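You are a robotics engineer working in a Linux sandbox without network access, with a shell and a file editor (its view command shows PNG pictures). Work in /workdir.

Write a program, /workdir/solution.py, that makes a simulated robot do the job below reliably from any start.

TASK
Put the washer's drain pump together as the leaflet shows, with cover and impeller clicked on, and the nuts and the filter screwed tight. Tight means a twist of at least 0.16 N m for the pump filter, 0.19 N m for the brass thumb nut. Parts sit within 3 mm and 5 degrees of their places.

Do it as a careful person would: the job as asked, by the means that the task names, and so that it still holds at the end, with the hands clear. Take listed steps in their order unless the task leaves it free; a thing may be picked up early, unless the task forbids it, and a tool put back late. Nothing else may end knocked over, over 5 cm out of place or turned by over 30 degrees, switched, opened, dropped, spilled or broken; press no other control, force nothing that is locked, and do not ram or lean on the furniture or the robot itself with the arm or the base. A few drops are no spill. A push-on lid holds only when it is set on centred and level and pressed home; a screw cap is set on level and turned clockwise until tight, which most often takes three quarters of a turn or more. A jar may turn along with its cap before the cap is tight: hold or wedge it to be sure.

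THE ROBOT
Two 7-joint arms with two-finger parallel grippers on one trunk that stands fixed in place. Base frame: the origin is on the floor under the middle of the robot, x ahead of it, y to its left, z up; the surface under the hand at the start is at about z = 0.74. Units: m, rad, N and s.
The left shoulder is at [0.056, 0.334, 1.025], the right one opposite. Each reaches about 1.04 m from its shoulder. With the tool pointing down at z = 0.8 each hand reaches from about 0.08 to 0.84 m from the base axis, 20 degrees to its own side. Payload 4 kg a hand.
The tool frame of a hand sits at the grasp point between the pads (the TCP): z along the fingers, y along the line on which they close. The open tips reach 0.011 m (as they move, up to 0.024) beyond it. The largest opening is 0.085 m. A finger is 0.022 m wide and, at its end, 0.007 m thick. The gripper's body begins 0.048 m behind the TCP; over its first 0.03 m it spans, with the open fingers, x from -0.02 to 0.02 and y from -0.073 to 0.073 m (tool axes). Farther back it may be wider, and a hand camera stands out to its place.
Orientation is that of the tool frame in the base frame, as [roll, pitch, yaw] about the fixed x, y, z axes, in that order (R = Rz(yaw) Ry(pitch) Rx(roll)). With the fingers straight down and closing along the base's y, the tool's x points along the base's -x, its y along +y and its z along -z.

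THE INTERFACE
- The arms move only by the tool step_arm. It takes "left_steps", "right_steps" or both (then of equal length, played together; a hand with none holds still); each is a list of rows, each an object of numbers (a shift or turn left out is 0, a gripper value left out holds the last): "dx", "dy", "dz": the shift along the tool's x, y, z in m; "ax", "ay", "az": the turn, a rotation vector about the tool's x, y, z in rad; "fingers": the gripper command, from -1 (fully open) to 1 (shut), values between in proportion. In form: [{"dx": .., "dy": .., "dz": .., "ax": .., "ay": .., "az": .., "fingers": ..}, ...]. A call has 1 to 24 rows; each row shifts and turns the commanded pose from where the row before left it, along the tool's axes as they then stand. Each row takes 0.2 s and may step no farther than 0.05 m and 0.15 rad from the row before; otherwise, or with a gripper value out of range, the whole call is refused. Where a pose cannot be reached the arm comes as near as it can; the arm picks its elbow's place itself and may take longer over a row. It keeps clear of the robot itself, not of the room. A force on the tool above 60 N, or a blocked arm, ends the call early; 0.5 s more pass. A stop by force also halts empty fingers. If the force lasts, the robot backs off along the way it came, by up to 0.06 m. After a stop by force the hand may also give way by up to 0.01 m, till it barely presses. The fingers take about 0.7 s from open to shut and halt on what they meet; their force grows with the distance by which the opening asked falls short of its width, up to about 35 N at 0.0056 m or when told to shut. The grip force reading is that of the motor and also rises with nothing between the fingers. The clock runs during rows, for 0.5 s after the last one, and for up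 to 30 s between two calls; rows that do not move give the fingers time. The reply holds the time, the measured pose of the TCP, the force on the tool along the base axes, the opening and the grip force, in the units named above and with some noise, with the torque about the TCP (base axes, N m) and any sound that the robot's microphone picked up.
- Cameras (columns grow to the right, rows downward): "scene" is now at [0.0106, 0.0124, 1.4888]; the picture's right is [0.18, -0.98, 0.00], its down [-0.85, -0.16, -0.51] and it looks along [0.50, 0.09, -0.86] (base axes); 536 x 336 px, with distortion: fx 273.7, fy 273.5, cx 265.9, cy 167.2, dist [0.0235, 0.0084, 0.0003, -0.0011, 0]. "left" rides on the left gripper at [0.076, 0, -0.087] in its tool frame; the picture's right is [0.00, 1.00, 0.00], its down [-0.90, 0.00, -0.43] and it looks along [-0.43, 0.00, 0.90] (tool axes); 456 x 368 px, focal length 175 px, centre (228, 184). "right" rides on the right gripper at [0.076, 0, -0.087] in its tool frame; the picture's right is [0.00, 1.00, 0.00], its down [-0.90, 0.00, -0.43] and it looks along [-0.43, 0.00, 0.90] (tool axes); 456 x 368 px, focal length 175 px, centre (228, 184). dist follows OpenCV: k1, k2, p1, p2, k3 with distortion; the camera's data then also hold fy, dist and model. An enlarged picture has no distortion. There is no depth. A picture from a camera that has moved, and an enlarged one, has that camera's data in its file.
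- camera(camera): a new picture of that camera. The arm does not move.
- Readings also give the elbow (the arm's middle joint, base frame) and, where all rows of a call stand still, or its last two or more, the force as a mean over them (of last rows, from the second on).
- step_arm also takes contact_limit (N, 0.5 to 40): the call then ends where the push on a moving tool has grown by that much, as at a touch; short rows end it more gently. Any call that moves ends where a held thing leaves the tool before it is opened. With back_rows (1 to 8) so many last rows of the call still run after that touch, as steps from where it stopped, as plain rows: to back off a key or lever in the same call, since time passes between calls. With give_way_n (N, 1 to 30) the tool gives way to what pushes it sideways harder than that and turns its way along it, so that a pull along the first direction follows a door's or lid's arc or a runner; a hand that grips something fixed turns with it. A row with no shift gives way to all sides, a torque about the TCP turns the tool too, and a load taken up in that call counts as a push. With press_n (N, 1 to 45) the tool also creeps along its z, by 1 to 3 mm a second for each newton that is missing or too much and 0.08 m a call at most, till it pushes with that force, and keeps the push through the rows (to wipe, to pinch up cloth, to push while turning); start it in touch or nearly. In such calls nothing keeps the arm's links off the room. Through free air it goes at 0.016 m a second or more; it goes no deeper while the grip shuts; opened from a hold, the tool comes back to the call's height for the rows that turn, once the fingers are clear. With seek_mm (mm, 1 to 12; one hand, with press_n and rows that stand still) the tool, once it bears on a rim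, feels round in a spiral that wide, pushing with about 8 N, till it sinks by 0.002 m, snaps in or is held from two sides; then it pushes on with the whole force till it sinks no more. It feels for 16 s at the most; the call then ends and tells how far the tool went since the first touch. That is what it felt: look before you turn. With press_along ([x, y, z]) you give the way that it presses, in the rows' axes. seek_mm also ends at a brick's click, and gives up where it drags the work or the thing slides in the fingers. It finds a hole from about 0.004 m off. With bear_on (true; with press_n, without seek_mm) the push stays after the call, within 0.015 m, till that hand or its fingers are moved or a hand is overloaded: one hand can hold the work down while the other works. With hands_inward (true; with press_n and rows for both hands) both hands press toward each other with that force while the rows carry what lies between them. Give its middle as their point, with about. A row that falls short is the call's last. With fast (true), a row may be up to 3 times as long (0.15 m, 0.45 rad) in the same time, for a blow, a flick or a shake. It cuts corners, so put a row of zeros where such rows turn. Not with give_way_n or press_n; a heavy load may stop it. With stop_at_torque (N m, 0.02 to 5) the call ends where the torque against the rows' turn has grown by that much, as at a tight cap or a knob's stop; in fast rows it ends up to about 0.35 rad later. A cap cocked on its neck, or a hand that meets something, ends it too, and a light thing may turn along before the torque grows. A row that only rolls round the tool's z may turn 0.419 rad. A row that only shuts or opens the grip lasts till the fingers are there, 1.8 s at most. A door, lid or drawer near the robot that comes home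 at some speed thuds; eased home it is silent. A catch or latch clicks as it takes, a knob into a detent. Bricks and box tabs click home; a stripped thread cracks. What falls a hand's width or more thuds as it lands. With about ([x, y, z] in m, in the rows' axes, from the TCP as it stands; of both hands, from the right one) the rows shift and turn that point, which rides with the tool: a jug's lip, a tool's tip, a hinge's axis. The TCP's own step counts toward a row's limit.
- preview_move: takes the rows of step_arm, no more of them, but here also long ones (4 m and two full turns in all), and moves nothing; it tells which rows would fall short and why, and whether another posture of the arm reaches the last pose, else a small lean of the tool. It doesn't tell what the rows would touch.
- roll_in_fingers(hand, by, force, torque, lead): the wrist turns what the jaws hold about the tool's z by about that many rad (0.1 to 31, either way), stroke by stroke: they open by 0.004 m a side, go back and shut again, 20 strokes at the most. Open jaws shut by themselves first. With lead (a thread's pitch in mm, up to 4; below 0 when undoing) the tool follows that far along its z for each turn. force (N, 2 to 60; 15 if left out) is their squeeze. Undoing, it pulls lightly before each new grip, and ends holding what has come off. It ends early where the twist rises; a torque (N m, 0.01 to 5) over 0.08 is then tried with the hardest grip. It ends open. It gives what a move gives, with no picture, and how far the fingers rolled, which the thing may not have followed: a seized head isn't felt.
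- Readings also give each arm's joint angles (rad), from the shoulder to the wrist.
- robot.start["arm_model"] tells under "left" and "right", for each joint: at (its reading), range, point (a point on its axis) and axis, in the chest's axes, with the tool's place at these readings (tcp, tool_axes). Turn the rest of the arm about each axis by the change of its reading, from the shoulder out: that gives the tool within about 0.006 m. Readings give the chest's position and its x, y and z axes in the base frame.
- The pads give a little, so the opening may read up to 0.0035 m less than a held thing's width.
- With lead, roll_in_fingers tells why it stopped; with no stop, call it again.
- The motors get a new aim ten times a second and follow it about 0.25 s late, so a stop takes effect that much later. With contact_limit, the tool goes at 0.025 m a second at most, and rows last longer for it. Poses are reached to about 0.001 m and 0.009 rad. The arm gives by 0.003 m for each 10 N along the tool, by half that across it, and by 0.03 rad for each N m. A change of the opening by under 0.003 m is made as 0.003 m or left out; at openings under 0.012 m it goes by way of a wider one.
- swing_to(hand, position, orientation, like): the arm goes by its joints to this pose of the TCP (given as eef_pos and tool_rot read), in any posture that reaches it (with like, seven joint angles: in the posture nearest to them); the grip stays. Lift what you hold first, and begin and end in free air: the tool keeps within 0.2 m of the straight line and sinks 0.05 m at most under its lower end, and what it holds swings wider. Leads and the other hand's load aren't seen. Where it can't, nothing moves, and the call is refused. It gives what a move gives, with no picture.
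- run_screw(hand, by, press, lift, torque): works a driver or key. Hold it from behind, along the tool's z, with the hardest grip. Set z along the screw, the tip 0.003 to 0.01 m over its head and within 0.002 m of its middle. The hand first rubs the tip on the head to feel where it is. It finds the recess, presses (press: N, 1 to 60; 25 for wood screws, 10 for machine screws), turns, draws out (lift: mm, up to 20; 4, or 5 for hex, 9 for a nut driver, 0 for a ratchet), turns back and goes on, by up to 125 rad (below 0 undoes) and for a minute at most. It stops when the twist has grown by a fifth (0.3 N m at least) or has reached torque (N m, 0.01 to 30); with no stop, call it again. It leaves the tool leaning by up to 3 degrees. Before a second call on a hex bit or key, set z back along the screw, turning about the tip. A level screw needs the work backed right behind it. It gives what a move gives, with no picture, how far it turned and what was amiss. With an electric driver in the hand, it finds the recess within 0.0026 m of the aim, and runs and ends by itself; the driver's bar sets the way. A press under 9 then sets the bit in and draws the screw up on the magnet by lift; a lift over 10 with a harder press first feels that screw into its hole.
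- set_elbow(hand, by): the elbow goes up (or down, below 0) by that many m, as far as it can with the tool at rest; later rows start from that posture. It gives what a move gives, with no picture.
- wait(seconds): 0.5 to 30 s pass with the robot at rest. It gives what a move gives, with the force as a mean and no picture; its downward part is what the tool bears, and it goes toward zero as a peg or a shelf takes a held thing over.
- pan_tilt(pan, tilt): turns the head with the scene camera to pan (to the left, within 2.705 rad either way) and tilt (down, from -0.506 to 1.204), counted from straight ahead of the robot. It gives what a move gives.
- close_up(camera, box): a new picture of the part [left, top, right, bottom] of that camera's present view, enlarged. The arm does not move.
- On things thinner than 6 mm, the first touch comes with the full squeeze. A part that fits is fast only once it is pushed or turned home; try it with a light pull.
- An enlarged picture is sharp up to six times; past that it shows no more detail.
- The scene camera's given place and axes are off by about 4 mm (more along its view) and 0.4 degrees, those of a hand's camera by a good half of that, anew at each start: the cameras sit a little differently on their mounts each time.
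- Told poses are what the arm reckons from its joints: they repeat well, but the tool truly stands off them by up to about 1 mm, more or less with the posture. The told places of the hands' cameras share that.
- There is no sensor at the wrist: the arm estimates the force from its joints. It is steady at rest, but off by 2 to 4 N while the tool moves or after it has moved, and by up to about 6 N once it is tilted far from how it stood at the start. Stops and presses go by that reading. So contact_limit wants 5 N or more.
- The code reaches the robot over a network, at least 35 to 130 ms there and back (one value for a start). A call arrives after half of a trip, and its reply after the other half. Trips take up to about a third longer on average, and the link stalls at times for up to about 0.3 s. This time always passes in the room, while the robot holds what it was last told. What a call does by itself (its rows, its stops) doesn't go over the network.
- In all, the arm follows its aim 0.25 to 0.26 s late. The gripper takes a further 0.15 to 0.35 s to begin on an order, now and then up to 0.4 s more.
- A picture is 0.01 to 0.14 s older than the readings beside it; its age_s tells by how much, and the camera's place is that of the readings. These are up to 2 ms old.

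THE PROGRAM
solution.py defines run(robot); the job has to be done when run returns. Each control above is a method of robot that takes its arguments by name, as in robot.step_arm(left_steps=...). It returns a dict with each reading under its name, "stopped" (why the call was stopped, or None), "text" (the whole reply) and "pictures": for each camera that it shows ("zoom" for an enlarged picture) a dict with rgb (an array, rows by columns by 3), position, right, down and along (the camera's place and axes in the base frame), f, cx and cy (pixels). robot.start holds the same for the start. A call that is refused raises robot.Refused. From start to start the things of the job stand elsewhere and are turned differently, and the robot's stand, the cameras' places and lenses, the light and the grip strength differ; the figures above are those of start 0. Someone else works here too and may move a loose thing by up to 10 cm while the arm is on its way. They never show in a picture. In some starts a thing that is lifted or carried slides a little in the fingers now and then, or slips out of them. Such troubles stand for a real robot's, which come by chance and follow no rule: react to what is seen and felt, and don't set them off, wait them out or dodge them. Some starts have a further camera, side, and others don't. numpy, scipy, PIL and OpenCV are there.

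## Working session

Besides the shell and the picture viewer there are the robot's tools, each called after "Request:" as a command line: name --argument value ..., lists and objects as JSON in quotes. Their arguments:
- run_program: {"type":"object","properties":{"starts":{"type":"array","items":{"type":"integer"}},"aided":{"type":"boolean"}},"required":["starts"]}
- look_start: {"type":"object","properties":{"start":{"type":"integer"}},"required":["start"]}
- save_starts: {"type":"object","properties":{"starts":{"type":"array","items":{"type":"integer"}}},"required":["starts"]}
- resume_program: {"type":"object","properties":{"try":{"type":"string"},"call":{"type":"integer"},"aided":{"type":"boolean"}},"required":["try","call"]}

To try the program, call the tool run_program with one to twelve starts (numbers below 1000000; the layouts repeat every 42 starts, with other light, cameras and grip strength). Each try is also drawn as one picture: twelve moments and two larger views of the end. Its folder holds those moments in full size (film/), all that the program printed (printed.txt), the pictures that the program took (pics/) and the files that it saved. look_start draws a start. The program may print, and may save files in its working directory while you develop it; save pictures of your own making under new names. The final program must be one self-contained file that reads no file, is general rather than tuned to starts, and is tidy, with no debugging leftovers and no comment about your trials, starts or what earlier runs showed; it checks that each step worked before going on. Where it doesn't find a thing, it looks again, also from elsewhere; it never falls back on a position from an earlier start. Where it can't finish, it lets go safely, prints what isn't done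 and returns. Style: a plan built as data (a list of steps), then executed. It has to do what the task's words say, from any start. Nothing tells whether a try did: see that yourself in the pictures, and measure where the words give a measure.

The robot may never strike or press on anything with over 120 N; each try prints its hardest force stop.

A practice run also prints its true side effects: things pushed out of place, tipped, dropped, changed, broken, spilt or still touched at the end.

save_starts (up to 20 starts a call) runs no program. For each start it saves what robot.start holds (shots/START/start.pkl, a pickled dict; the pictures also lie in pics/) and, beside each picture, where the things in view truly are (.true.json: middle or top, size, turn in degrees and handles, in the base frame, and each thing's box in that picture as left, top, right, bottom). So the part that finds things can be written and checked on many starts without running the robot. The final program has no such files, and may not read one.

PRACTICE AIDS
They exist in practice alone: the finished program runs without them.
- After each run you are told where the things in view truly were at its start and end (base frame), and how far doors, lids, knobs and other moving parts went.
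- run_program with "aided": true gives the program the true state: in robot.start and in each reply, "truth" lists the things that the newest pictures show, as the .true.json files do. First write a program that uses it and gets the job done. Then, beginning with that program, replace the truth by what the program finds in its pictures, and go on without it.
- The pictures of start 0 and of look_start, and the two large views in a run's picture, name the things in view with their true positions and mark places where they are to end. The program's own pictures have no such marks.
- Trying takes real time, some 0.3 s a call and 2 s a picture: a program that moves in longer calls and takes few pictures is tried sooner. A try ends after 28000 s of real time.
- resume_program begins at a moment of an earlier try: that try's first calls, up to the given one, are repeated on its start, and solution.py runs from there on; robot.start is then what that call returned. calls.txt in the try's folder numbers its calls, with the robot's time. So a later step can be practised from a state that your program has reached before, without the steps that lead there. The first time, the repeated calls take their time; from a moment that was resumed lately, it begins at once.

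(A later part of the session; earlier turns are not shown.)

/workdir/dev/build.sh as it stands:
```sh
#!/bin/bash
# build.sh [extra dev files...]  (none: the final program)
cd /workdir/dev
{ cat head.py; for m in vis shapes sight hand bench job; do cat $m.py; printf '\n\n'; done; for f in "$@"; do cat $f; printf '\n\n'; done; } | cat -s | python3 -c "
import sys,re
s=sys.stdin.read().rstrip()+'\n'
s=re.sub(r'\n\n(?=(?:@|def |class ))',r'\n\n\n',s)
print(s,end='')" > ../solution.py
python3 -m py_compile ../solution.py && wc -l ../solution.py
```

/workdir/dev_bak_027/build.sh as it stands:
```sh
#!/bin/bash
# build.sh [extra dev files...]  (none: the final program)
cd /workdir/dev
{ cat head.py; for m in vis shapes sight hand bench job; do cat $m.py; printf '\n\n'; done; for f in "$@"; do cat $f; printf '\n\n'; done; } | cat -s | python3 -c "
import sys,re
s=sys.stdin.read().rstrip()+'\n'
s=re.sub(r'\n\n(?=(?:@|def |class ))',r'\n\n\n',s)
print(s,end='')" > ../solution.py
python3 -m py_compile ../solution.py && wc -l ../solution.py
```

```bash
cd /workdir/dev; cat bench.py; cat debug.py x1.py x5.py res.sh
```

```text
# Where the hands look from, as x and y for the left hand; the right one mirrors them.
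LOOKOUTS = [(600, 220), (400, 220), (500, 400), (520, 40), (680, 300), (300, 260)]
LOOKOUT_HEIGHT = 960.0
READY, PARK = (400, 300, 1000), (380, 430, 1000)


@dataclass(eq=False)
class Thing:
    kind: Kind
    pose: np.ndarray = None
    seated: bool = False

    def points(self, pose=None):
        return carry(self.pose if pose is None else pose, skin(tuple(self.kind.solids)))


def around(spot, radius, height):
    return spot + np.array([(x, y, z) for x in (-radius, radius) for y in (-radius, radius) for z in (0, height)])


class Bench:
    """The two hands and what is known of the things before them."""

    def __init__(self, robot, kinds):
        self.hands = [Hand(robot, side) for side in ("left", "right")]
        self.body = Thing(BODY, seated=True)
        self.things = [self.body] + [Thing(kind) for kind in kinds]
        self.overviews = []
        self.doubted = set()    # the kinds that may have fallen over

    def known(self, *but):
        return [thing for thing in self.things if thing.pose is not None and thing not in but]

    def bodies(self, *but):
        return [(thing.kind.solids, thing.pose) for thing in self.known(*but)]

    def room(self, pose, gap, *but):
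        """How far a hand at this pose stays from the table and the things, up to 15 mm."""
        points = carry(pose, skin((*gripper(round(gap)), CAMERA)))
        least = min(15.0, 5 * (points[:, 2].min() - TABLE))
        for thing in self.known(*but):
            own = thing.points()
            near = points[((points > own.min(0) - 15) & (points < own.max(0) + 15)).all(1)]
            for solid in thing.kind.solids if len(near) else ():
                least = min(least, solid.distance(carry(inv(thing.pose @ solid.at), near)).min())
        # The leaflet leans somewhere behind the pump, so the hand keeps from reaching past its work.
        line = max(self.body.pose[0, 3] + 140, pose[0, 3] + 40)
        return min(least, (line + 0.3 * (points[:, 2] - TABLE) - points[:, 0]).min())

    def above(self, pose, load=None, grip=None):
        """The pose, raised until the hand and its load clear everything."""
        top = max([thing.points()[:, 2].max() for thing in self.known(load)] + [TABLE + 90])
        lowest = carry(pose, skin(tuple(gripper(20))))[:, 2].min()
        if load and grip is not None:
            lowest = min(lowest, load.points(pose @ inv(grip))[:, 2].min())
        return raised(pose, max(0.0, top + 12 - lowest))

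    def route(self, hand, start, end, load=None, grip=None):
        """Poses that lead up, across and down, high enough for a hand that turns on its way."""
        tops = [self.above(pose, load, grip) for pose in (start, end)]
        more = max((self.above(pose, load, grip) - pose)[2, 3] for pose in hand.path(*tops, 1000, 0.4))
        return [*(raised(pose, more) for pose in tops), end]

    def make_way(self, hand, *goals):
        for other in self.hands:
            if other is not hand and any(np.linalg.norm((other.pose - goal)[:2, 3]) < 430 for goal in goals):
                self.park(other)

    def travel(self, hand, goal, load=None, grip=None):
        """Go up, across and down, once the other hand is out of the way."""
        self.make_way(hand, goal)
        hand.go(*self.route(hand, hand.pose, goal, load, grip), stride=25 if load else 45)

    def station(self, hand, x, y, z):
        return frame((x, np.sign(hand.shoulder[1]) * y, z)) @ attitude(0)

    def park(self, hand):
        goal = self.station(hand, *PARK)
        if np.linalg.norm(goal[:3, 3] - hand.pose[:3, 3]) > 20:
            hand.go(*self.route(hand, hand.pose, goal))

    def unwind(self, hand):
        """Draw a hand back and bring its arm into the working posture, which leaning the tool can undo."""
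        goal = self.station(hand, *READY)
        self.make_way(hand, goal)
        hand.follow(self.route(hand, hand.pose, frame(goal[:3, 3], hand.pose[:3, :3])), 45)
        hand.swing(goal)

    def absorb(self, part, seat):
        """Count a finished part as a piece of the pump."""
        body = self.body
        solids = [shifted(solid, inv(body.pose) @ seat) for solid in part.kind.solids]
        body.kind = replace(body.kind, solids=body.kind.solids + solids)
        self.things.remove(part)

    def candidates(self, kind, views, least, crowded=0.0):
        """The spots that look like such a thing, the likeliest first, short of the leaflet."""
        line = np.inf if self.body.pose is None else self.body.pose[0, 3] + 220
        spots = [spot for view in views for spot in likely_spots(kind, view, self.bodies(), crowded)]
        return [spot for score, spot in sorted(spots, key=lambda spot: -spot[0]) if score > least and spot[0] < line]

    def spot(self, hand):
        """Find what is missing in the hand's present view."""
        overviews = hand.overviews()
        self.overviews += overviews
        for thing in sorted(self.things, key=lambda thing: -thing.kind.radius):
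            if thing.pose is not None:
                continue
            kind = thing.kind
            for spot in self.candidates(kind, overviews, 0.22)[:3]:
                view = hand.look(around(spot, 1.3 * kind.radius + 12, 2 * kind.patch[2]))
                pose, share = recognise(kind, spot, view, self.bodies())
                if share > 0.65 * kind.clarity and in_sight(kind, pose, view, self.bodies()) > 0.75:
                    thing.pose = pose
                    break

    def survey(self):
        """Look from one place after another until everything is found."""
        self.overviews = []
        for x, y in LOOKOUTS:
            for hand in self.hands:
                if len(self.known()) == len(self.things):
                    return
                self.travel(hand, self.station(hand, x, y, LOOKOUT_HEIGHT))
                hand.open(WIDEST)
                if not hand.calibrated:
                    hand.calibrate()
                self.spot(hand)

    def examine(self, part, spot):
        """Find how a part lies near a spot, whichever way up, from two close views. Returns whether it is there."""
        kind, others = part.kind, self.bodies(part)
        pairs = [(hand, [raised(self.above(frame(spot) @ attitude(heading) @ frame((-70, side, 0)), part), 25)
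                         for side in (-50, 50)]) for hand in self.hands for heading in np.radians(range(0, 360, 30))]
        hand, poses = min(pairs, key=lambda pair: max(map(pair[0].strain, pair[1])))
        hand.open(WIDEST)
        views = []
        for pose in poses:
            self.travel(hand, pose)
            views.append(hand.look(around(spot, 1.3 * kind.radius + 35, 70)))
        views.sort(key=lambda view: hidden(around(spot, kind.radius, 20), view.eye, others).sum())
        on_board = BOARD.distance(carry(inv(self.body.pose), [spot]))[0] < 20
        pose, share = recognise_fallen(kind, [spot + level * Z for level in (LEDGES if on_board else [0])], views, others)
        if share < 0.6 * kind.clarity or max(in_sight(kind, pose, view, others) for view in views) < 0.6:
            return False
        upright = resting(kind, frame(turn=yaw(pose) * Z), (*carry(pose, kind.patch[2] * Z)[:2], TABLE))
        part.pose = upright if tilt(pose) < 0.12 and abs(pose[2, 3] - TABLE) < 5 else pose
        return True

    def hunt(self, part):
        """Look for a part that may have fallen: where it was last seen, then wherever its colours show."""
        spots = [] if part.pose is None else [np.array([*carry(part.pose, part.kind.patch[2] * Z)[:2], TABLE])]
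        part.pose = None
        for spot in self.candidates(part.kind, self.overviews, 0.08, 0.4):
            if all(np.linalg.norm(spot - other) > 25 for other in spots):
                spots.append(spot)
        any(self.examine(part, spot) for spot in spots[:8])


# ---------------------------------------------------------------- dev only
import pickle, time, base64, sys
np.set_printoptions(precision=1, suppress=True, linewidth=200)
_N = {'calls': 0, 'pic': 0, 't': 0.0}
def _extra(r):
    keys = ('t:', 'left_', 'right_', 'chest', 'head pan')
    return ' | '.join(l for l in r['text'].split('\n') if l and not l.startswith(keys) and 'joints allow' not in l).replace('; the commanded pose now lies on the row\'s line, as far along as the tool got','').replace('the force on the tool changed by as much as was asked','TOUCH').replace('; the commanded pose is now the measured one','')
class _Robot:
    def __init__(s, robot): s._r = robot; s.start = robot.start; s.Refused = robot.Refused
    def __getattr__(s, name):
        def call(**k):
            _N['calls'] += 1
            o = {a: b for a, b in k.items() if not a.endswith('_steps') and a not in ('press_along', 'like', 'position', 'orientation', 'hand')}
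            try: r = getattr(s._r, name)(**k)
            except s.Refused as e:
                L(f"#{_N['calls']} {name} REFUSED {e}"); raise
            side = k.get('hand') or ('left' if 'left_steps' in k else 'right' if 'right_steps' in k else None)
            if r.get('t') is not None: _N['t'] = r['t']
            if r.get('truth'): _N['truth'] = r['truth']
            if side and name != 'preview_move':
                rows = k.get(side + '_steps', [])
                p = np.array(r[side + '_eef_pos']) * 1000 - (0, 0, 740)
                R = Rotation.from_euler('xyz', r[side + '_tool_rot']).as_matrix()
                L(f"#{_N['calls']} t{r['t']:.0f} {name[:5]} {side[0]} n{len(rows)} {o or ''} p{p} h{np.degrees(np.arctan2(R[1,0],R[0,0])):.0f} f{np.array(r[side+'_contact_force'])} tz{r[side+'_torque'][2]:.3f} g{r[side+'_finger_gap']*1000:.1f}/{r[side+'_gripper_force']:.0f} j{np.array(r[side+'_joint angles'])[[2,4,5,6]]} {_extra(r)[:260]}")
            elif name == 'preview_move' and 'every row' not in r['text']: L(f"#{_N['calls']} preview {r['text'][:200]}")
            return r
        return call
_LOG = []
def L(*a):
    if not _LOG: _LOG.append(open('log.txt', 'w'))
    _LOG[0].write(' '.join(map(str, a)) + '\n'); _LOG[0].flush()
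def P(*a): L('>>', *a); print(*a)
_fit, _best, _FITS = fit, best_fit, {}
def _name(S): return next((k.name.split()[-1] for k in (COVER, ROTOR, GUIDE, IMPELLER, RING, HOUSING, NUT, FILTER) if k.solids is S), 'body' if len(S) > 12 else 'other')
def fit(solids, pose, views, pivot, slack, others=(), reach=2.0):
    now, share = _fit(solids, pose, views, pivot, slack, others, reach)
    _FITS[id(now)] = (now, solids, views[0], others)
    if solids is PADS: L(f"   pads {share:.2f} {(now - pose)[:3, 3]}")
    return now, share
def best_fit(starts, fitter):
    t0 = time.process_time(); got = []
    now, share = _best(starts, lambda p: got.append(fitter(p)) or got[-1])
    _, solids, v, others = _FITS[id(now)]; _FITS.clear()
    name = _name(solids); _N['pic'] += 1; caller = sys._getframe(1).f_code.co_name
    L(f"   fit{_N['pic']} {name} share {share:.2f} at {now[:3,3]-(0,0,740)} rot {np.degrees(rotvec(now))} moved {(now - starts[0])[:3,3]} {caller} {[int(100 * g[1]) for g in got]} {time.process_time() - t0:.1f}s")
    im = cv2.resize(v.rgb.astype(np.uint8), None, fx=1.5, fy=1.5, interpolation=cv2.INTER_CUBIC)
    pts, _, w = seen_edges(solids, now, v, others, max(0.8, 5 / v.scale_at(now[:3, 3])))
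    for (a, b), k in zip((v.project(pts) + 0.5) * 1.5 - 0.5, w):
        cv2.circle(im, (int(round(a)), int(round(b))), 1, (255, 0, 255) if k == 1 else (0, 120, 255), -1)
    cv2.imwrite(f"fit{_N['pic']:03d}_{name}.jpg", im[..., ::-1])
    tool = v.covers[0][1] if v.covers else None
    pickle.dump(dict(name=name, start=starts[0], pose=now, share=share, png=cv2.imencode('.png', v.rgb.astype(np.uint8))[1], cam=v.pose, f=v.f, centre=v.centre, tool=tool,
                     gap=2 * v.covers[0][0][1].low[1] if v.covers else 85, others=[(_name(S), p) for S, p in others], absorbed=list(_ABS), caller=caller), open(f"fit{_N['pic']:03d}.pkl", 'wb'))
    return now, share
_ABS = []; _absorb = Bench.absorb
def _absorbing(bench, part, seat):
    _ABS.append(inv(bench.body.pose) @ seat); _absorb(bench, part, seat); dump(bench, f'done{len(_ABS) - 1}')
Bench.absorb = _absorbing
def dump(bench, tag):
    d = dict(things=[(t.pose, t.seated) for t in bench.things], absorbed=list(_ABS),
             hands=[{k: v for k, v in vars(h).items() if k != 'robot'} for h in bench.hands])
    open(f"state_{tag}.txt", 'w').write(base64.b64encode(pickle.dumps(d)).decode())
    L(f"STATE {tag} after call {_N['calls']}")
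def restore(robot, text):
    d = pickle.loads(base64.b64decode(text))
    bench = Bench.__new__(Bench); bench.overviews, bench.doubted = [], set()
    bench.body = Thing(BODY, d['things'][0][0], True); bench.things = [bench.body] + [Thing(s.kind) for s in PLAN]
    for seat in d['absorbed']: _ABS.append(seat); _absorb(bench, bench.things[1], bench.body.pose @ seat)
    for t, (p, s) in zip(bench.things, d['things']): t.pose, t.seated = p, s
    bench.hands = []
    for h in d['hands']:
        H = Hand.__new__(Hand); vars(H).update(h); H.robot = robot; bench.hands.append(H)
    return bench

def truth_of(name, near):
    c = [t for t in _N.get('truth', []) if t['name'] == name]
    return min(c, key=lambda t: np.linalg.norm(1000 * np.array(t['centre']) - near)) if c else None
_MID = {'coil cover': 11, 'magnet rotor': 27.5, 'shaft guide': 8, 'impeller': 8.3, 'seal ring': 4.3, 'pump housing': 36, 'brass thumb nut': 7, 'pump filter': 35}
def versus(part, pose, axes):
    mid = carry(pose, _MID[part.kind.name] * Z); t = truth_of(part.kind.name, mid)
    if t is None: return 'no truth'
    return f"{(1000 * np.array(t['centre']) - mid) @ axes[:3, :3]} tilt {t['tilt']} vs {np.degrees(np.arccos(np.clip(pose[2, 2], -1, 1))):.0f}"
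_aim = aim
def aim(bench, hand, part, step, grip):
    before = hand.pose @ inv(grip)
    try: return _aim(bench, hand, part, step, grip)
    finally: L('   aim', part.kind.name, 'true-prior', versus(part, before, hand.pose), 'true-fit', versus(part, part.pose, hand.pose))

_fallen = recognise_fallen
def recognise_fallen(kind, spots, views, bodies):
    t0 = time.process_time(); pose, share = _fallen(kind, spots, views, bodies); _FITS.clear(); _N['pic'] += 1; name = kind.name.split()[-1]
    t = truth_of(kind.name, spots[0])
    L(f"   fallen{_N['pic']} {name} share {share:.2f} spot {spots[0][:2]} x{len(spots)} at {pose[:3,3]-(0,0,740)} tilt {np.degrees(tilt(pose)):.0f} true-fit {versus(Thing(kind), pose, np.eye(4))} {time.process_time() - t0:.0f}s")
    ims = []
    for v in views:
        im = cv2.resize(v.rgb.astype(np.uint8), None, fx=1.5, fy=1.5, interpolation=cv2.INTER_CUBIC)
        pts, _, w = seen_edges(kind.solids, pose, v, bodies, max(0.8, 5 / v.scale_at(pose[:3, 3])))
        for (a, b), k in zip((v.project(pts) + 0.5) * 1.5 - 0.5, w): cv2.circle(im, (int(round(a)), int(round(b))), 1, (255, 0, 255) if k == 1 else (0, 120, 255), -1)
        ims.append(im)
    cv2.imwrite(f"fallen{_N['pic']:03d}_{name}.jpg", ims[0][..., ::-1]); cv2.imwrite(f"fallen{_N['pic']:03d}b_{name}.jpg", ims[1][..., ::-1])
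    pickle.dump(dict(name=name, pose=pose, share=share, spots=spots, truth=t, others=[(_name(S), p) for S, p in bodies], absorbed=list(_ABS),
        views=[dict(png=cv2.imencode('.png', v.rgb.astype(np.uint8))[1], cam=v.pose, f=v.f, centre=v.centre, tool=v.covers[0][1]) for v in views]), open(f"fallen{_N['pic']:03d}.pkl", 'wb'))
    return pose, share
_choose = choose
def choose(bench, part, holds, goals, play, leaning):
    t0 = time.process_time(); way = _choose(bench, part, holds, goals, play, leaning)
    L(f"   choose {part.kind.name} tilt {np.degrees(tilt(part.pose)):.0f}", way and f"{way[0].side} {way[1].width} slant {np.degrees(slant(part.pose @ way[2])):.0f} -> {np.degrees(slant(way[3])):.0f} goal tilt {np.degrees(tilt(way[3] @ inv(way[2]))):.0f}", f"{time.process_time() - t0:.0f}s")
    return way
_print = print
def print(*a): L('>>', *a); _print(*[str(x)[:130] for x in a])
_lower = lower
def lower(hand, goal):
    ok = _lower(hand, goal); L('   lower', ok, (hand.pose - goal)[:3, 3]); return ok
_inspect = inspect
def inspect(bench, hand, part, step):
    z = _inspect(bench, hand, part, step); L('   inspect', part.kind.name, z if z is None else round(z, 1), (part.pose - seat_of(bench, step, part.pose))[:2, 3]); return z
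_tight = is_tight
def is_tight(thread, twists):
    ok = _tight(thread, twists)
    if ok: L('   tight', np.round(100 * np.array(twists)))
    return ok
_run = run
def run(robot):
    robot = _Robot(robot)
    if 'STATE' not in globals(): return _run(robot)
    bench = restore(robot, STATE)
    for step, part in zip(PLAN[len(_ABS):], bench.things[1:]): carry_out(bench, part, step)
    for hand in bench.hands: bench.park(hand)
def run(robot):
    """Drop each part on purpose, then find it and set it upright."""
    robot = _Robot(robot); bench = Bench(robot, [s.kind for s in PLAN])
    for hand in bench.hands: hand.swing(bench.station(hand, *READY))
    bench.survey(); rng = np.random.default_rng(int(bench.things[1].pose[0, 3]))
    for part in [bench.things[i] for i in ORDER]:
        try:
            locate(bench, part); spot = free_spot(bench, part); lean = rng.uniform(*LEAN) * rng.choice([-1, 1])
            def goals(grip): return [frame(spot + 90 * Z, a * Z) @ frame(turn=np.radians(lean) * Y) @ frame(turn=np.arctan2(grip[0, 1], grip[1, 1]) * Z) for a in np.radians(range(0, 360, 30))]
            way = choose(bench, part, part.kind.holds[:1], goals, PLAY, True)
            if not way: L('no way to drop'); continue
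            hand, hold, grip, last = way; grip = take(bench, hand, part, hold, grip); bench.travel(hand, last, part, grip); hand.open(hold.width + 25)
        except Trouble as e: L('>> while dropping', e)
        L('== DROPPED', part.kind.name); bench.doubted.add(part.kind); part.pose = None; recover(bench); log = []
        for _ in range(5):
            try:
                locate(bench, part); log.append(round(np.degrees(tilt(part.pose))))
                if tilt(part.pose) < 0.05: break
                relay(bench, part)
            except Trouble as e:
                L('>>', e); log.append(str(e)[:28]); recover(bench)
                if 'nowhere' in str(e): break
        _print(part.kind.name, log); L('== RESULT', part.kind.name, log)
        if part.pose is None: bench.things = [t if t is not part else Thing(part.kind, frame((0, 2000, 0)), True) for t in bench.things]
    for hand in bench.hands: bench.park(hand)
ORDER, LEAN = [1, 2, 3, 4, 7, 6], (65, 105)
#!/bin/bash
# res.sh RUN TAG XFILE : build a program that starts from a dumped state
cd /workdir; echo "STATE = '$(cat runs/$1/state_$2.txt)'" > dev/_state.py; grep "STATE $2 " runs/$1/log.txt | tail -1; dev/build.sh debug.py _state.py $3
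```

```bash
cd /workdir/dev; cat job.py
```

```text
PLAY = 14.0     # how much wider than a part the fingers open to take it
ATTEMPTS = 6    # at each step
# How a fallen part may be let go, the best first: its tilt in degrees, and its height over the table.
RIGHTING = [(0, 0), (0, 8), (20, 0), (20, 8), (20, 18), (90, 0), (90, 8), (70, 18)]


def grasps(part, holds):
    """The holds, each with the tool poses that take it from above."""
    level = np.arctan2(part.pose[2, 1], part.pose[2, 0]) if tilt(part.pose) > 0.05 else 0.0
    for hold in holds:
        for turn in np.radians(hold.turns) if hold.turns else level + np.radians(range(0, 360, 15)):
            axial = part.pose @ frame(hold.height * Z) @ attitude(turn)
            if abs(axial[2, 1]) > 0.4:
                continue
            down = np.arctan2(-axial[2, 0], -axial[2, 2])
            for pitch in {0.0, *(down + np.radians([0, 12, -12, 24, -24, 36, -36, 48, -48])).round(2)}:
                pose = axial @ frame(turn=pitch * Y)
                yield hold, pose @ frame((0, hold.aside, hold.past - 5 * slant(pose) - tip_reach(hold.width)))


def hover(pose, height):
    """The tool raised as nearly upward as keeps a part midway between the fingers."""
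    return frame(height * unit(Z - pose[2, 1] * pose[:3, 1])) @ pose


def ease(bench, hand, part, pose, gap, grip=None):
    """How easy a tool pose is for a hand, the higher the better; None if it won't do."""
    if slant(pose) > 1.25:
        return None
    strain = max(hand.strain(pose), hand.strain(bench.above(pose, part, grip)))
    if strain > 1:
        return None
    room = bench.room(pose, gap, part)
    return None if room < 0.5 else min(room, 8) / 4 - 2 * strain ** 3 - 2 * slant(pose) - 2 * abs(pose[2, 1])


def snags(bench, part, hold, pose):
    """Whether the fingers would meet something, the part itself included, before they hold it."""
    others = [thing for thing in bench.things if thing is not part]
    return (min(bench.room(hover(pose, height), hold.width + PLAY) for height in (0, 12, 24, 36)) < 0.5
            or bench.room(pose, hold.width + 3, *others) < 0)


def choose(bench, part, holds, goals, play, leaning):
    """The easiest way to bring a part to one of the goals of a grip: the hand, its hold and grip, and its last pose."""
    ways = []
    for hold, pose in grasps(part, holds):
        grip = inv(part.pose) @ pose
        if not leaning and slant(grip) > 0.05 or tilt(part.pose) > 0.1 and snags(bench, part, hold, pose):
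            continue
        for hand in bench.hands:
            taking = ease(bench, hand, part, pose, hold.width + PLAY, grip)
            for goal in goals(grip) if taking is not None else ():
                placing = ease(bench, hand, part, goal @ grip, hold.width + play, grip)
                if placing is not None:
                    ways.append((taking + placing, hand, hold, grip, goal @ grip))
    for _, hand, hold, grip, last in sorted(ways, key=lambda way: -way[0])[:25]:
        pick = part.pose @ grip
        bench.make_way(hand, pick, last)
        if hand.can_pass(*bench.route(hand, hand.pose, pick), *bench.route(hand, pick, last, part, grip)):
            return hand, hold, grip, last
    return None


def take(bench, hand, part, hold, grip):
    """Look at a part from close by and grip it. Returns the tool's pose in the part's frame."""
    kind, others = part.kind, bench.bodies(part)
    height = part.points()[:, 2].max() + 12 - carry(part.pose @ grip, tip_reach(hold.width) * Z)[2]
    hand.open(hold.width + PLAY)
    bench.travel(hand, hover(part.pose @ grip, height))
    view = hand.look(np.concatenate([part.points() + shift for shift in (8 * X, -8 * X, 8 * Y, -8 * Y)]))
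    starts = search(kind.solids, [part.pose], level_shifts(8, 1.0), view, 1.0, others)
    pose, share = best_fit(starts, lambda pose: fit_level(kind, pose, view, others))
    if share < 0.5 * kind.clarity:
        part.pose = None
        raise Trouble(f"the {kind.name} is not where it was")
    if len(kind.rests) > 1:
        grip = frame(turn=-yaw(inv(part.pose) @ pose) * Z) @ grip
    part.pose = pose
    hand.settle(hover(pose @ grip, height))
    if hand.feel(pose @ grip, 8) > 2:
        raise Trouble(f"the fingers met something beside the {kind.name}")
    hand.settle(pose @ grip)
    hand.open(0)
    if not hand.holds(hold.width):
        raise Trouble(f"the fingers missed the {kind.name}")
    return inv(pose) @ hand.pose


def set_down(bench, hand, part, grip, goal):
    bench.travel(hand, raised(goal, 15) @ grip, part, grip)
    hand.feel(raised(goal, -3) @ grip, 6)
    part.pose = goal
    hand.open(hand.gap + PLAY)
    hand.go(bench.above(hover(hand.pose, 30)))


def free_spot(bench, part):
    """A place on the table that is clear of the other things and within good reach."""
    others = np.concatenate([thing.points()[::4, :2] for thing in bench.known(part)])

    def merit(spot):
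        free = np.linalg.norm(others - spot, axis=1).min() - part.kind.radius
        return min(free, 50) - 0.1 * np.linalg.norm(np.subtract(spot, (470, 0.5 * bench.body.pose[1, 3])))
    return np.array([*max(((x, y) for x in range(380, 521, 35) for y in range(-180, 301, 30)), key=merit), TABLE])


def relay(bench, part):
    """Put a part down where the hands reach it well, and as nearly upright as they can."""
    spot, lying = free_spot(bench, part), np.degrees(tilt(part.pose))
    for slope, fall in [stage for stage in RIGHTING if stage[0] < lying - 25] + [(lying, 0)]:
        def goals(grip):
            square = frame(turn=np.arctan2(grip[0, 1], grip[1, 1]) * Z)
            return [resting(part.kind, frame(turn=angle * Z) @ frame(turn=side * Y) @ square, spot + fall * Z)
                    for angle in np.radians(range(0, 360, 30)) for side in np.radians(list({slope, -slope}))]
        way = choose(bench, part, part.kind.holds[:1 if lying < 5 else None], goals, PLAY, True)
        if way:
            break
    else:
        raise Trouble(f"no hand reaches the {part.kind.name}")
    hand, hold, grip, last = way
    grip = take(bench, hand, part, hold, grip)
    set_down(bench, hand, part, grip, last @ inv(grip))
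    if slant(hand.pose) > 0.1:
        bench.unwind(hand)
    if slope > 5 or fall:
        bench.doubted.add(part.kind)


def locate(bench, part):
    """Make sure that the places of the pump and of a part are known."""
    if part.pose is None or bench.body.pose is None:
        bench.survey()
    if bench.body.pose is None:
        raise Trouble("the pump body is nowhere to be seen")
    if part.pose is None or part.kind in bench.doubted:
        bench.hunt(part)
    if part.pose is None:
        raise Trouble(f"the {part.kind.name} is nowhere to be seen")


def seat_of(bench, step, pose):
    """The place of a part on the pump, turned as nearly like the pose as the part fits."""
    seat = bench.body.pose @ frame(step.seat)
    turn = yaw(inv(seat) @ pose)
    if step.keyed:
        turn -= wrap(turn, 2 * np.pi / step.kind.folds)
    return seat @ frame(turn=turn * Z)


def sight_pump(bench, hand):
    """Take the pump's place anew from this view, so that the camera's errors cancel."""
    body, others = bench.body, bench.bodies(bench.body)
    view = hand.look(carry(body.pose, [(x, y, z) for x in (-40, 36) for y in (-78, 78) for z in (45, 80)]))
    pose, share = best_fit([frame(shift) @ body.pose for shift in (0 * X, 2 * X, -2 * X, 2 * Y, -2 * Y)], lambda pose: fit(
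        body.kind.solids, pose, [view], pose, [1.5, 1.5, 0.5, 0.002, 0.002, 0.01], others, 1.5))
    if share > 0.4 and in_sight(body.kind, pose, view, others) > 0.15:
        body.pose = pose


def aim(bench, hand, part, step, grip):
    """Look at the pump and the held part. Returns the grip and the seat as they are seen."""
    kind, others = part.kind, bench.bodies(part)
    part.pose = hand.pose @ inv(grip)
    sight_pump(bench, hand)
    view = hand.look(np.concatenate([part.points() + shift for shift in (5 * Z, -5 * Z)]))
    pivot = hand.pose @ frame((tip_reach(hand.gap) - kind.holds[0].past) * Z)
    slides = search(kind.solids, [part.pose], level_shifts(9, 0.7)[:, (0, 2, 1)] @ pivot[:3, :3].T, view, 0.7, others)
    pose, share = best_fit([part.pose, *slides], lambda pose: fit(
        kind.solids, pose, [view], pivot, [3, 0.7, 2, 0.003, 0.003, 0.03], others, 1.5))
    if share < 0.48 * kind.clarity or not hand.holds(kind.holds[0].width):
        raise Trouble(f"the {kind.name} is not seen in the fingers")
    part.pose = pose
    return inv(pose) @ hand.pose, seat_of(bench, step, pose)


def lower(hand, goal):
    """Push a held part down to a pose, feeling round for the way in where it bears too early."""
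    target = goal
    for _ in range(2):
        if hand.feel(raised(target, -2), 8, 3) < 4.5:
            return True
        hand.press(12, seek_mm=3)
        *aside, height = (hand.pose - goal)[:3, 3]
        if np.linalg.norm(aside) > 6 or height < -4:
            return False
        if height < 3.5:
            return True
        target = frame((*aside, 0)) @ goal
    return False


def insert(bench, hand, part, step, grip, seat):
    """Carry a held part over its seat and push it in."""
    bench.travel(hand, raised(seat, step.entry + 6) @ grip, part, grip)
    for _ in range(3):
        for _ in range(3):
            grip, seat = aim(bench, hand, part, step, grip)
            hand.settle(raised(seat, step.entry + 4) @ grip)
            if np.linalg.norm((seat - part.pose)[:2, 3]) < 2:
                break
        if lower(hand, raised(seat, step.proud + step.fall) @ grip):
            part.pose = raised(seat, step.proud)
            return
        hand.lift((raised(seat, step.entry + 6) @ grip - hand.pose)[2, 3])
    raise Trouble(f"the {part.kind.name} does not go in")


def place(bench, part, step):
    """Bring a part to its seat and let go of it. Returns the hand that did it."""
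    folds = step.kind.folds if step.keyed else 24

    def goals(grip):
        return [raised(bench.body.pose, step.proud + step.fall) @ frame(step.seat, 2 * np.pi * index / folds * Z)
                for index in range(folds)]
    for _ in range(5):
        locate(bench, part)
        way = choose(bench, part, part.kind.holds[:1], goals, 8, part.kind is FILTER)
        if way:
            break
        relay(bench, part)
    else:
        raise Trouble(f"no hand brings the {part.kind.name} to the pump")
    hand, hold, grip, last = way
    grip = take(bench, hand, part, hold, grip)
    origin = part.pose
    for each in bench.hands:
        each.snapped = False
    try:
        insert(bench, hand, part, step, grip, seat_of(bench, step, last @ inv(grip)))
    except Trouble:
        part.pose = None
        if hand.holds(hold.width):
            set_down(bench, hand, part, grip, origin)
        raise
    hand.open(hold.width + 8)
    part.seated = True
    hand.lift(30)
    return hand


def inspect(bench, hand, part, step):
    """Look for a part on the pump. Returns how far above its seat it is, or None if it is not seen."""
    kind, others, seat = part.kind, bench.bodies(part), seat_of(bench, step, part.pose)
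    expected = raised(seat, (part.pose - seat)[2, 3])
    view = hand.look(np.concatenate([part.points(expected) + shift for shift in (8 * Z, -3 * Z)]))
    angles = turns(kind.folds, 0.99 * np.pi if step.keyed else 0.1)
    shifts = np.concatenate([level_shifts(2.2, 0.7) + height * Z for height in np.arange(-8, 12 + step.fall, 0.7)])
    starts = search(kind.solids, [expected @ turn for turn in angles], shifts, view, 0.7, others)
    pose, share = best_fit([expected, *starts], lambda pose: fit(
        kind.solids, pose, [view], pose, [0.5, 0.5, 5, 0.01, 0.01, 0.1], others, 1.5))
    if share < 0.4 * kind.clarity:
        return None
    part.pose = pose
    return (pose - seat)[2, 3]


def visit(bench, part, gap):
    """Bring the hand that finds it easiest over a part on the pump, pointing down."""
    spot = (*part.pose[:2, 3], part.points()[:, 2].max() + tip_reach(gap) + 2)
    ways = []
    for hand in bench.hands:
        for pose in (frame(spot) @ attitude(heading) for heading in np.radians(range(0, 360, 30))):
            merit = ease(bench, hand, part, pose, gap)
            if merit is not None:
                ways.append((merit - np.linalg.norm(hand.pose[:3, 3] - spot) / 300, hand, pose))
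    if not ways:
        raise Trouble(f"no hand gets over the {part.kind.name}")
    _, hand, pose = max(ways, key=lambda way: way[0])
    hand.open(gap)
    bench.travel(hand, raised(pose, 25))
    sight_pump(bench, hand)
    return hand


def confirm(bench, part, step, hand=None):
    """See that a part rests on its seat, with a second look from elsewhere if the first leaves doubt."""
    for _ in range(2):
        height = inspect(bench, hand or visit(bench, part, 60), part, step)
        turn = yaw(inv(seat_of(bench, step, part.pose)) @ part.pose)
        if height is not None and -4.5 < height < step.proud + 4.5 + step.fall / 2 and abs(turn) < 0.2:
            return
        hand = None
    part.seated = False
    if height is None:
        part.pose = None
    raise Trouble(f"the {part.kind.name} is not seen to sit right")


def click(bench, part, step):
    """Press on the top of a part with the shut fingers until it snaps home."""
    hand = visit(bench, part, 0)
    seat = seat_of(bench, step, part.pose)
    top = frame((*seat[:2, 3], part.points(seat)[:, 2].max() + tip_reach(0)), hand.aim[:3, :3])
    hand.settle(raised(top, 12))
    hand.feel(raised(top, -6), 6, 3)
    for force in (28, 38, 45, 45):
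        if any(each.snapped for each in bench.hands):
            break
        hand.press(force)
    hand.lift(30)
    if not any(each.snapped for each in bench.hands):
        raise Trouble(f"the {part.kind.name} did not click")


def bed(bench, part, step):
    """Nudge a ring toward the middle, from changing sides, until it lies flat."""
    for turn in np.radians([-45, 45, 0, 90]):
        if np.linalg.norm((part.pose - seat_of(bench, step, part.pose))[:3, 3]) < 1.5:
            return
        hand = visit(bench, part, 72)
        outward = hand.angles(hand.pose)[2]
        beside = (frame(carry(seat_of(bench, step, part.pose), (tip_reach(55) + 2) * Z))
                  @ attitude(np.arctan2(outward[1], outward[0]) + turn))
        hand.settle(raised(beside, 35))
        hand.feel(beside, 6)
        hand.open(55)
        hand.open(72)
        hand.lift(30)
        confirm(bench, part, step, hand)
    if (part.pose - seat_of(bench, step, part.pose))[2, 3] > 2.5:
        part.seated = False
        raise Trouble(f"the {part.kind.name} does not lie flat")


def stroke(hand, thread, angle, guarded):
    """Grip, turn clockwise and let go. Returns the twist that the fingers were left with, and whether it ended early."""
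    hand.open(0)
    if not hand.holds(thread.width):
        raise Trouble("the fingers missed what they were to turn")
    count = max(3, int(angle / thread.rate))
    row = {"az": angle / count, "dz": thread.pitch * angle / count / (2000 * np.pi)}
    stopped = hand.step([row] * count, **({"stop_at_torque": 0.3} if guarded else {}))["stopped"]
    loaded = hand.torque[2]
    hand.open(thread.width + 9)
    return loaded - hand.torque[2], bool(stopped)


def is_tight(thread, twists):
    """One clearly high reading tells, or two that lie above the noise."""
    last, before = twists[-1], max(twists[:-1], default=0)
    return last > thread.tight + 0.15 or min(last, before) > thread.tight + 0.06


def screw(bench, part, step):
    """Run a part down in long strokes and tighten it in short ones."""
    thread, seat = step.thread, bench.body.pose @ frame(step.seat)

    def holding(heading, height):
        return frame(seat[:3, 3] + (height + thread.hold + tip_reach(thread.width)) * Z) @ attitude(heading)
    height, arcs = (part.pose - seat)[2, 3], []
    for hand in bench.hands:
        for middle in yaw(seat) + np.radians(thread.headings):
            eases = [ease(bench, hand, part, holding(middle + share * thread.sweep, height), thread.clear)
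                     for share in (-0.5, 0, 0.5)]
            if None not in eases:
                arcs.append((min(eases), hand, hand.angles(holding(middle, height))[0]))
    if not arcs:
        raise Trouble(f"no hand can turn the {part.kind.name}")
    _, hand, middle = max(arcs, key=lambda arc: arc[0])
    first, last = middle + thread.sweep / 2, middle - thread.sweep / 2
    hand.open(thread.clear)
    bench.travel(hand, holding(middle, height + 30))
    sight_pump(bench, hand)
    seat = bench.body.pose @ frame(step.seat)
    inspect(bench, hand, part, step)
    height = np.clip((part.pose - seat)[2, 3], 0, step.proud)
    heading = first - (first - yaw(part.pose)) % thread.period
    hand.go(holding(heading, height + 30))
    if hand.feel(holding(heading, height), 8) > 3:
        raise Trouble(f"the fingers met something beside the {part.kind.name}")
    # A stop by torque springs back and slackens the thread, so only the short strokes, which have none, count.
    gentle, twists, turned = 0, [], 0.0
    while not (twists and is_tight(thread, twists)):
        if turned > 2 * np.pi * (step.proud / thread.pitch + 2.5):
            raise Trouble(f"the {part.kind.name} does not get tight")
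        if heading - last < (0.2 if gentle else 0.7):
            heading = first - (first - heading) % thread.period
            hand.open(thread.clear)
        hand.settle(holding(heading, height))
        twist, stopped = stroke(hand, thread, 0.1 if gentle else min(heading - last, 24 * thread.rate), not gentle)
        twists = twists + [twist] if gentle else []
        gentle = 6 if stopped or twist > 0.15 else max(0, gentle - 1)
        angle = heading - hand.angles(hand.pose)[0]
        heading, turned = heading - angle, turned + max(angle, 0.2)
        height = max(0.0, height - thread.pitch * angle / (2 * np.pi))
    hand.open(thread.clear)
    hand.lift(30)
    part.pose = seat_of(bench, step, hand.pose)
    height = inspect(bench, hand, part, step)
    if height is None or height > 3.5:
        raise Trouble(f"the {part.kind.name} is not seen to be screwed home")


@dataclass(frozen=True)
class Thread:
    pitch: float
    tight: float        # the twist that it needs
    rate: float         # the turn of a row
    width: float        # of what the fingers hold
    hold: float         # the height of the finger tips over the part's underside
    clear: float        # the opening for the way back
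    period: float       # after which turn the part offers the same hold
    headings: tuple     # that the middle of the strokes may have, against the pump
    sweep: float        # that the hand has room for


@dataclass(frozen=True)
class Step:
    kind: Kind
    seat: tuple         # in the frame of the pump body
    entry: float        # how far above its seat the part begins to engage
    proud: float = 0.0  # how far above its seat it rests until it is fastened
    fall: float = 0.0   # how far it slides down by itself once it is let go
    keyed: bool = False
    fasten: object = None
    thread: Thread = None


NUT_THREAD = Thread(1.0, 0.19, 0.13, 24.6, 4.0, 34, 1e-3, (90, -90), np.radians(92))
FILTER_THREAD = Thread(3.8, 0.16, 0.1, 12, 56, 66, np.pi, range(-60, 61, 10), np.radians(230))

PLAN = [
    Step(COVER, (COIL_X, 0, 26), 18, 1, keyed=True, fasten=click),
    Step(ROTOR, (0, 0, 27.7), 36),
    Step(GUIDE, (0, 0, 54), 29),
    Step(IMPELLER, (0, 0, 71), 12, 1, fasten=click),
    Step(RING, (0, 0, 60), 28, fall=25, fasten=bed),
    Step(HOUSING, (0, 0, 69), 21, keyed=True),
    Step(NUT, (0, STUD_Y, 75), 15, 5.5, fasten=screw, thread=NUT_THREAD),
    Step(NUT, (0, -STUD_Y, 75), 15, 5.5, fasten=screw, thread=NUT_THREAD),
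    Step(FILTER, (0, 0, 95), 46, 8.5, fasten=screw, thread=FILTER_THREAD),
]


def let_go(bench, hand):
    """Open a hand a little and take it straight up, clear of everything."""
    if hand.gap < WIDEST - 5:
        hand.open(hand.gap + 12)
    hand.follow([bench.above(hand.pose)], 45)


def recover(bench):
    """Get clear, and forget where the things on the table were."""
    for hand in sorted(bench.hands, key=lambda hand: hand.pose[2, 3]):
        let_go(bench, hand)
        bench.unwind(hand)
    for thing in bench.known():
        if not thing.seated and thing.points()[:, 2].min() < TABLE + 10:
            thing.pose = None


def attempt(bench, part, step):
    """Do what is left of a step."""
    if part.seated:
        confirm(bench, part, step)
    else:
        hand = place(bench, part, step)
        confirm(bench, part, step, hand)
        if slant(hand.pose) > 0.1:
            bench.unwind(hand)
    if step.fasten:
        step.fasten(bench, part, step)
    bench.absorb(part, seat_of(bench, step, part.pose))


def carry_out(bench, part, step):
    """Do one step of the plan, taking it up anew where it goes wrong."""
    for _ in range(ATTEMPTS):
        try:
            return attempt(bench, part, step)
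        except Trouble as trouble:
            print(f"Once more, as {trouble}.")
            bench.doubted.add(part.kind)
            recover(bench)
    raise Trouble(f"the {part.kind.name} could not be fitted")


def run(robot):
    bench = Bench(robot, [step.kind for step in PLAN])
    try:
        for hand in bench.hands:
            hand.swing(bench.station(hand, *READY))
        for step, part in zip(PLAN, bench.things[1:]):
            carry_out(bench, part, step)
        print("The pump is put together.")
    except Trouble as trouble:
        print(f"Stopped, as {trouble}. Not done: {', '.join(part.kind.name for part in bench.things[1:])}.")
    for hand in bench.hands:
        try:
            let_go(bench, hand)
            bench.park(hand)
        except Trouble as trouble:
            print(f"Not parked, as {trouble}.")
```

```bash
cd /workdir; dev/build.sh debug.py x1.py x5.py
```

```text
1579 ../solution.py
```

Request:
run_program --starts '[9,10,11]' --aided true

```text
start 9: the program ran to its end; ended at 1239 s after 806 calls; force stops 0; side effects: none; picture: runs/028_start9/film.png
truly, at the start (base frame, m): magnet rotor middle [0.533, -0.16, 0.767], turned 68.0 degrees; shaft guide middle [0.622, 0.271, 0.748], turned 65.0 degrees; seal ring middle [0.654, 0.175, 0.744], turned 114.0 degrees; pump housing middle [0.579, -0.311, 0.776], turned -116.0 degrees; coil cover middle [0.528, 0.271, 0.751], turned 157.0 degrees; impeller middle [0.716, 0.346, 0.748], turned 77.0 degrees; pump filter middle [0.418, 0.028, 0.766], turned 151.0 degrees; brass thumb nut middle [0.329, -0.053, 0.747], turned 22.0 degrees; brass thumb nut middle [0.546, 0.191, 0.747], turned 13.0 degrees; drain pump leaflet middle [0.875, 0.117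, 0.873], turned -96.0 degrees
truly, at the end (base frame, m): 
coil cover [89, 0]
magnet rotor [92, 92, 0]
shaft guide [0]
impeller [179, 90, 0]
brass thumb nut [8, 9, 9, 9, 9]
pump housing [118, 'the left hand did not get wh', 106, 0]

start 10: the program ran to its end; ended at 617 s after 417 calls; force stops 0; side effects: none; picture: runs/028_start10/film.png
truly, at the start (base frame, m): magnet rotor middle [0.709, 0.25, 0.767], turned 22.0 degrees; shaft guide middle [0.62, 0.157, 0.748], turned 78.0 degrees; seal ring middle [0.509, -0.075, 0.744], turned -96.0 degrees; pump housing middle [0.7, -0.318, 0.776], turned -47.0 degrees; coil cover middle [0.723, -0.098, 0.751], turned -70.0 degrees; impeller middle [0.427, 0.292, 0.748], turned 64.0 degrees; pump filter middle [0.722, 0.018, 0.766], turned -96.0 degrees; brass thumb nut middle [0.447, 0.003, 0.747], turned -23.0 degrees; brass thumb nut middle [0.538, -0.145, 0.747], turned -172.0 degrees
truly, at the end (base frame, m): magnet rotor middle [0.486, 0.09, 0.767], turned 135.0 degrees; shaft guide middle [0.619, 0.15, 0.748], turned 81.0 degrees; seal ring middle [0.509, -0.075, 0.744], turned -96.0 degrees; pump housing middle [0.377, -0.121, 0.776], turned -48.0 degrees; coil cover middle [0.723, -0.098, 0.751], turned -70.0 degrees; impeller middle [0.318, 0.068, 0.748], turned 96.0 degrees; pump filter middle [0.722, 0.018, 0.766], turned -96.0 degrees; brass thumb nut middle [0.449, 0.0, 0.747], turned -59.0 degrees; brass thumb nut middle [0.404, 0.15, 0.747], turned -108.0 degrees
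magnet rotor [91, 0]
shaft guide [0]
impeller [0]
brass thumb nut [9, 0]
pump housing [54, 0]

start 11: the program ran to its end; ended at 1141 s after 766 calls; force stops 0; side effects: none; picture: runs/028_start11/film.png
truly, at the start (base frame, m): magnet rotor middle [0.712, -0.078, 0.767], turned -126.0 degrees; shaft guide middle [0.518, 0.282, 0.748], turned -9.0 degrees; seal ring middle [0.625, 0.383, 0.744], turned -92.0 degrees; pump housing middle [0.681, -0.321, 0.776], turned 38.0 degrees; coil cover middle [0.774, 0.306, 0.751], turned 79.0 degrees; impeller middle [0.667, 0.145, 0.748], turned 44.0 degrees; pump filter middle [0.489, -0.268, 0.766], turned -94.0 degrees; brass thumb nut middle [0.5, 0.155, 0.747], turned 79.0 degrees; brass thumb nut middle [0.497, -0.119, 0.747], turned -16.0 degrees
truly, at the end (base frame, m): 
coil cover [0]
magnet rotor [94, 180, 88, 'the left hand was stopped: s', 86, 0]
shaft guide [0]
impeller [178, 89, 0]
brass thumb nut [177, 'no hand reaches the brass th', 178, 'no hand reaches the brass th', 178, 'no hand reaches the brass th', 178, 'no hand reaches the brass th', 178, 'no hand reaches the brass th']
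pump housing [111, 0]
```

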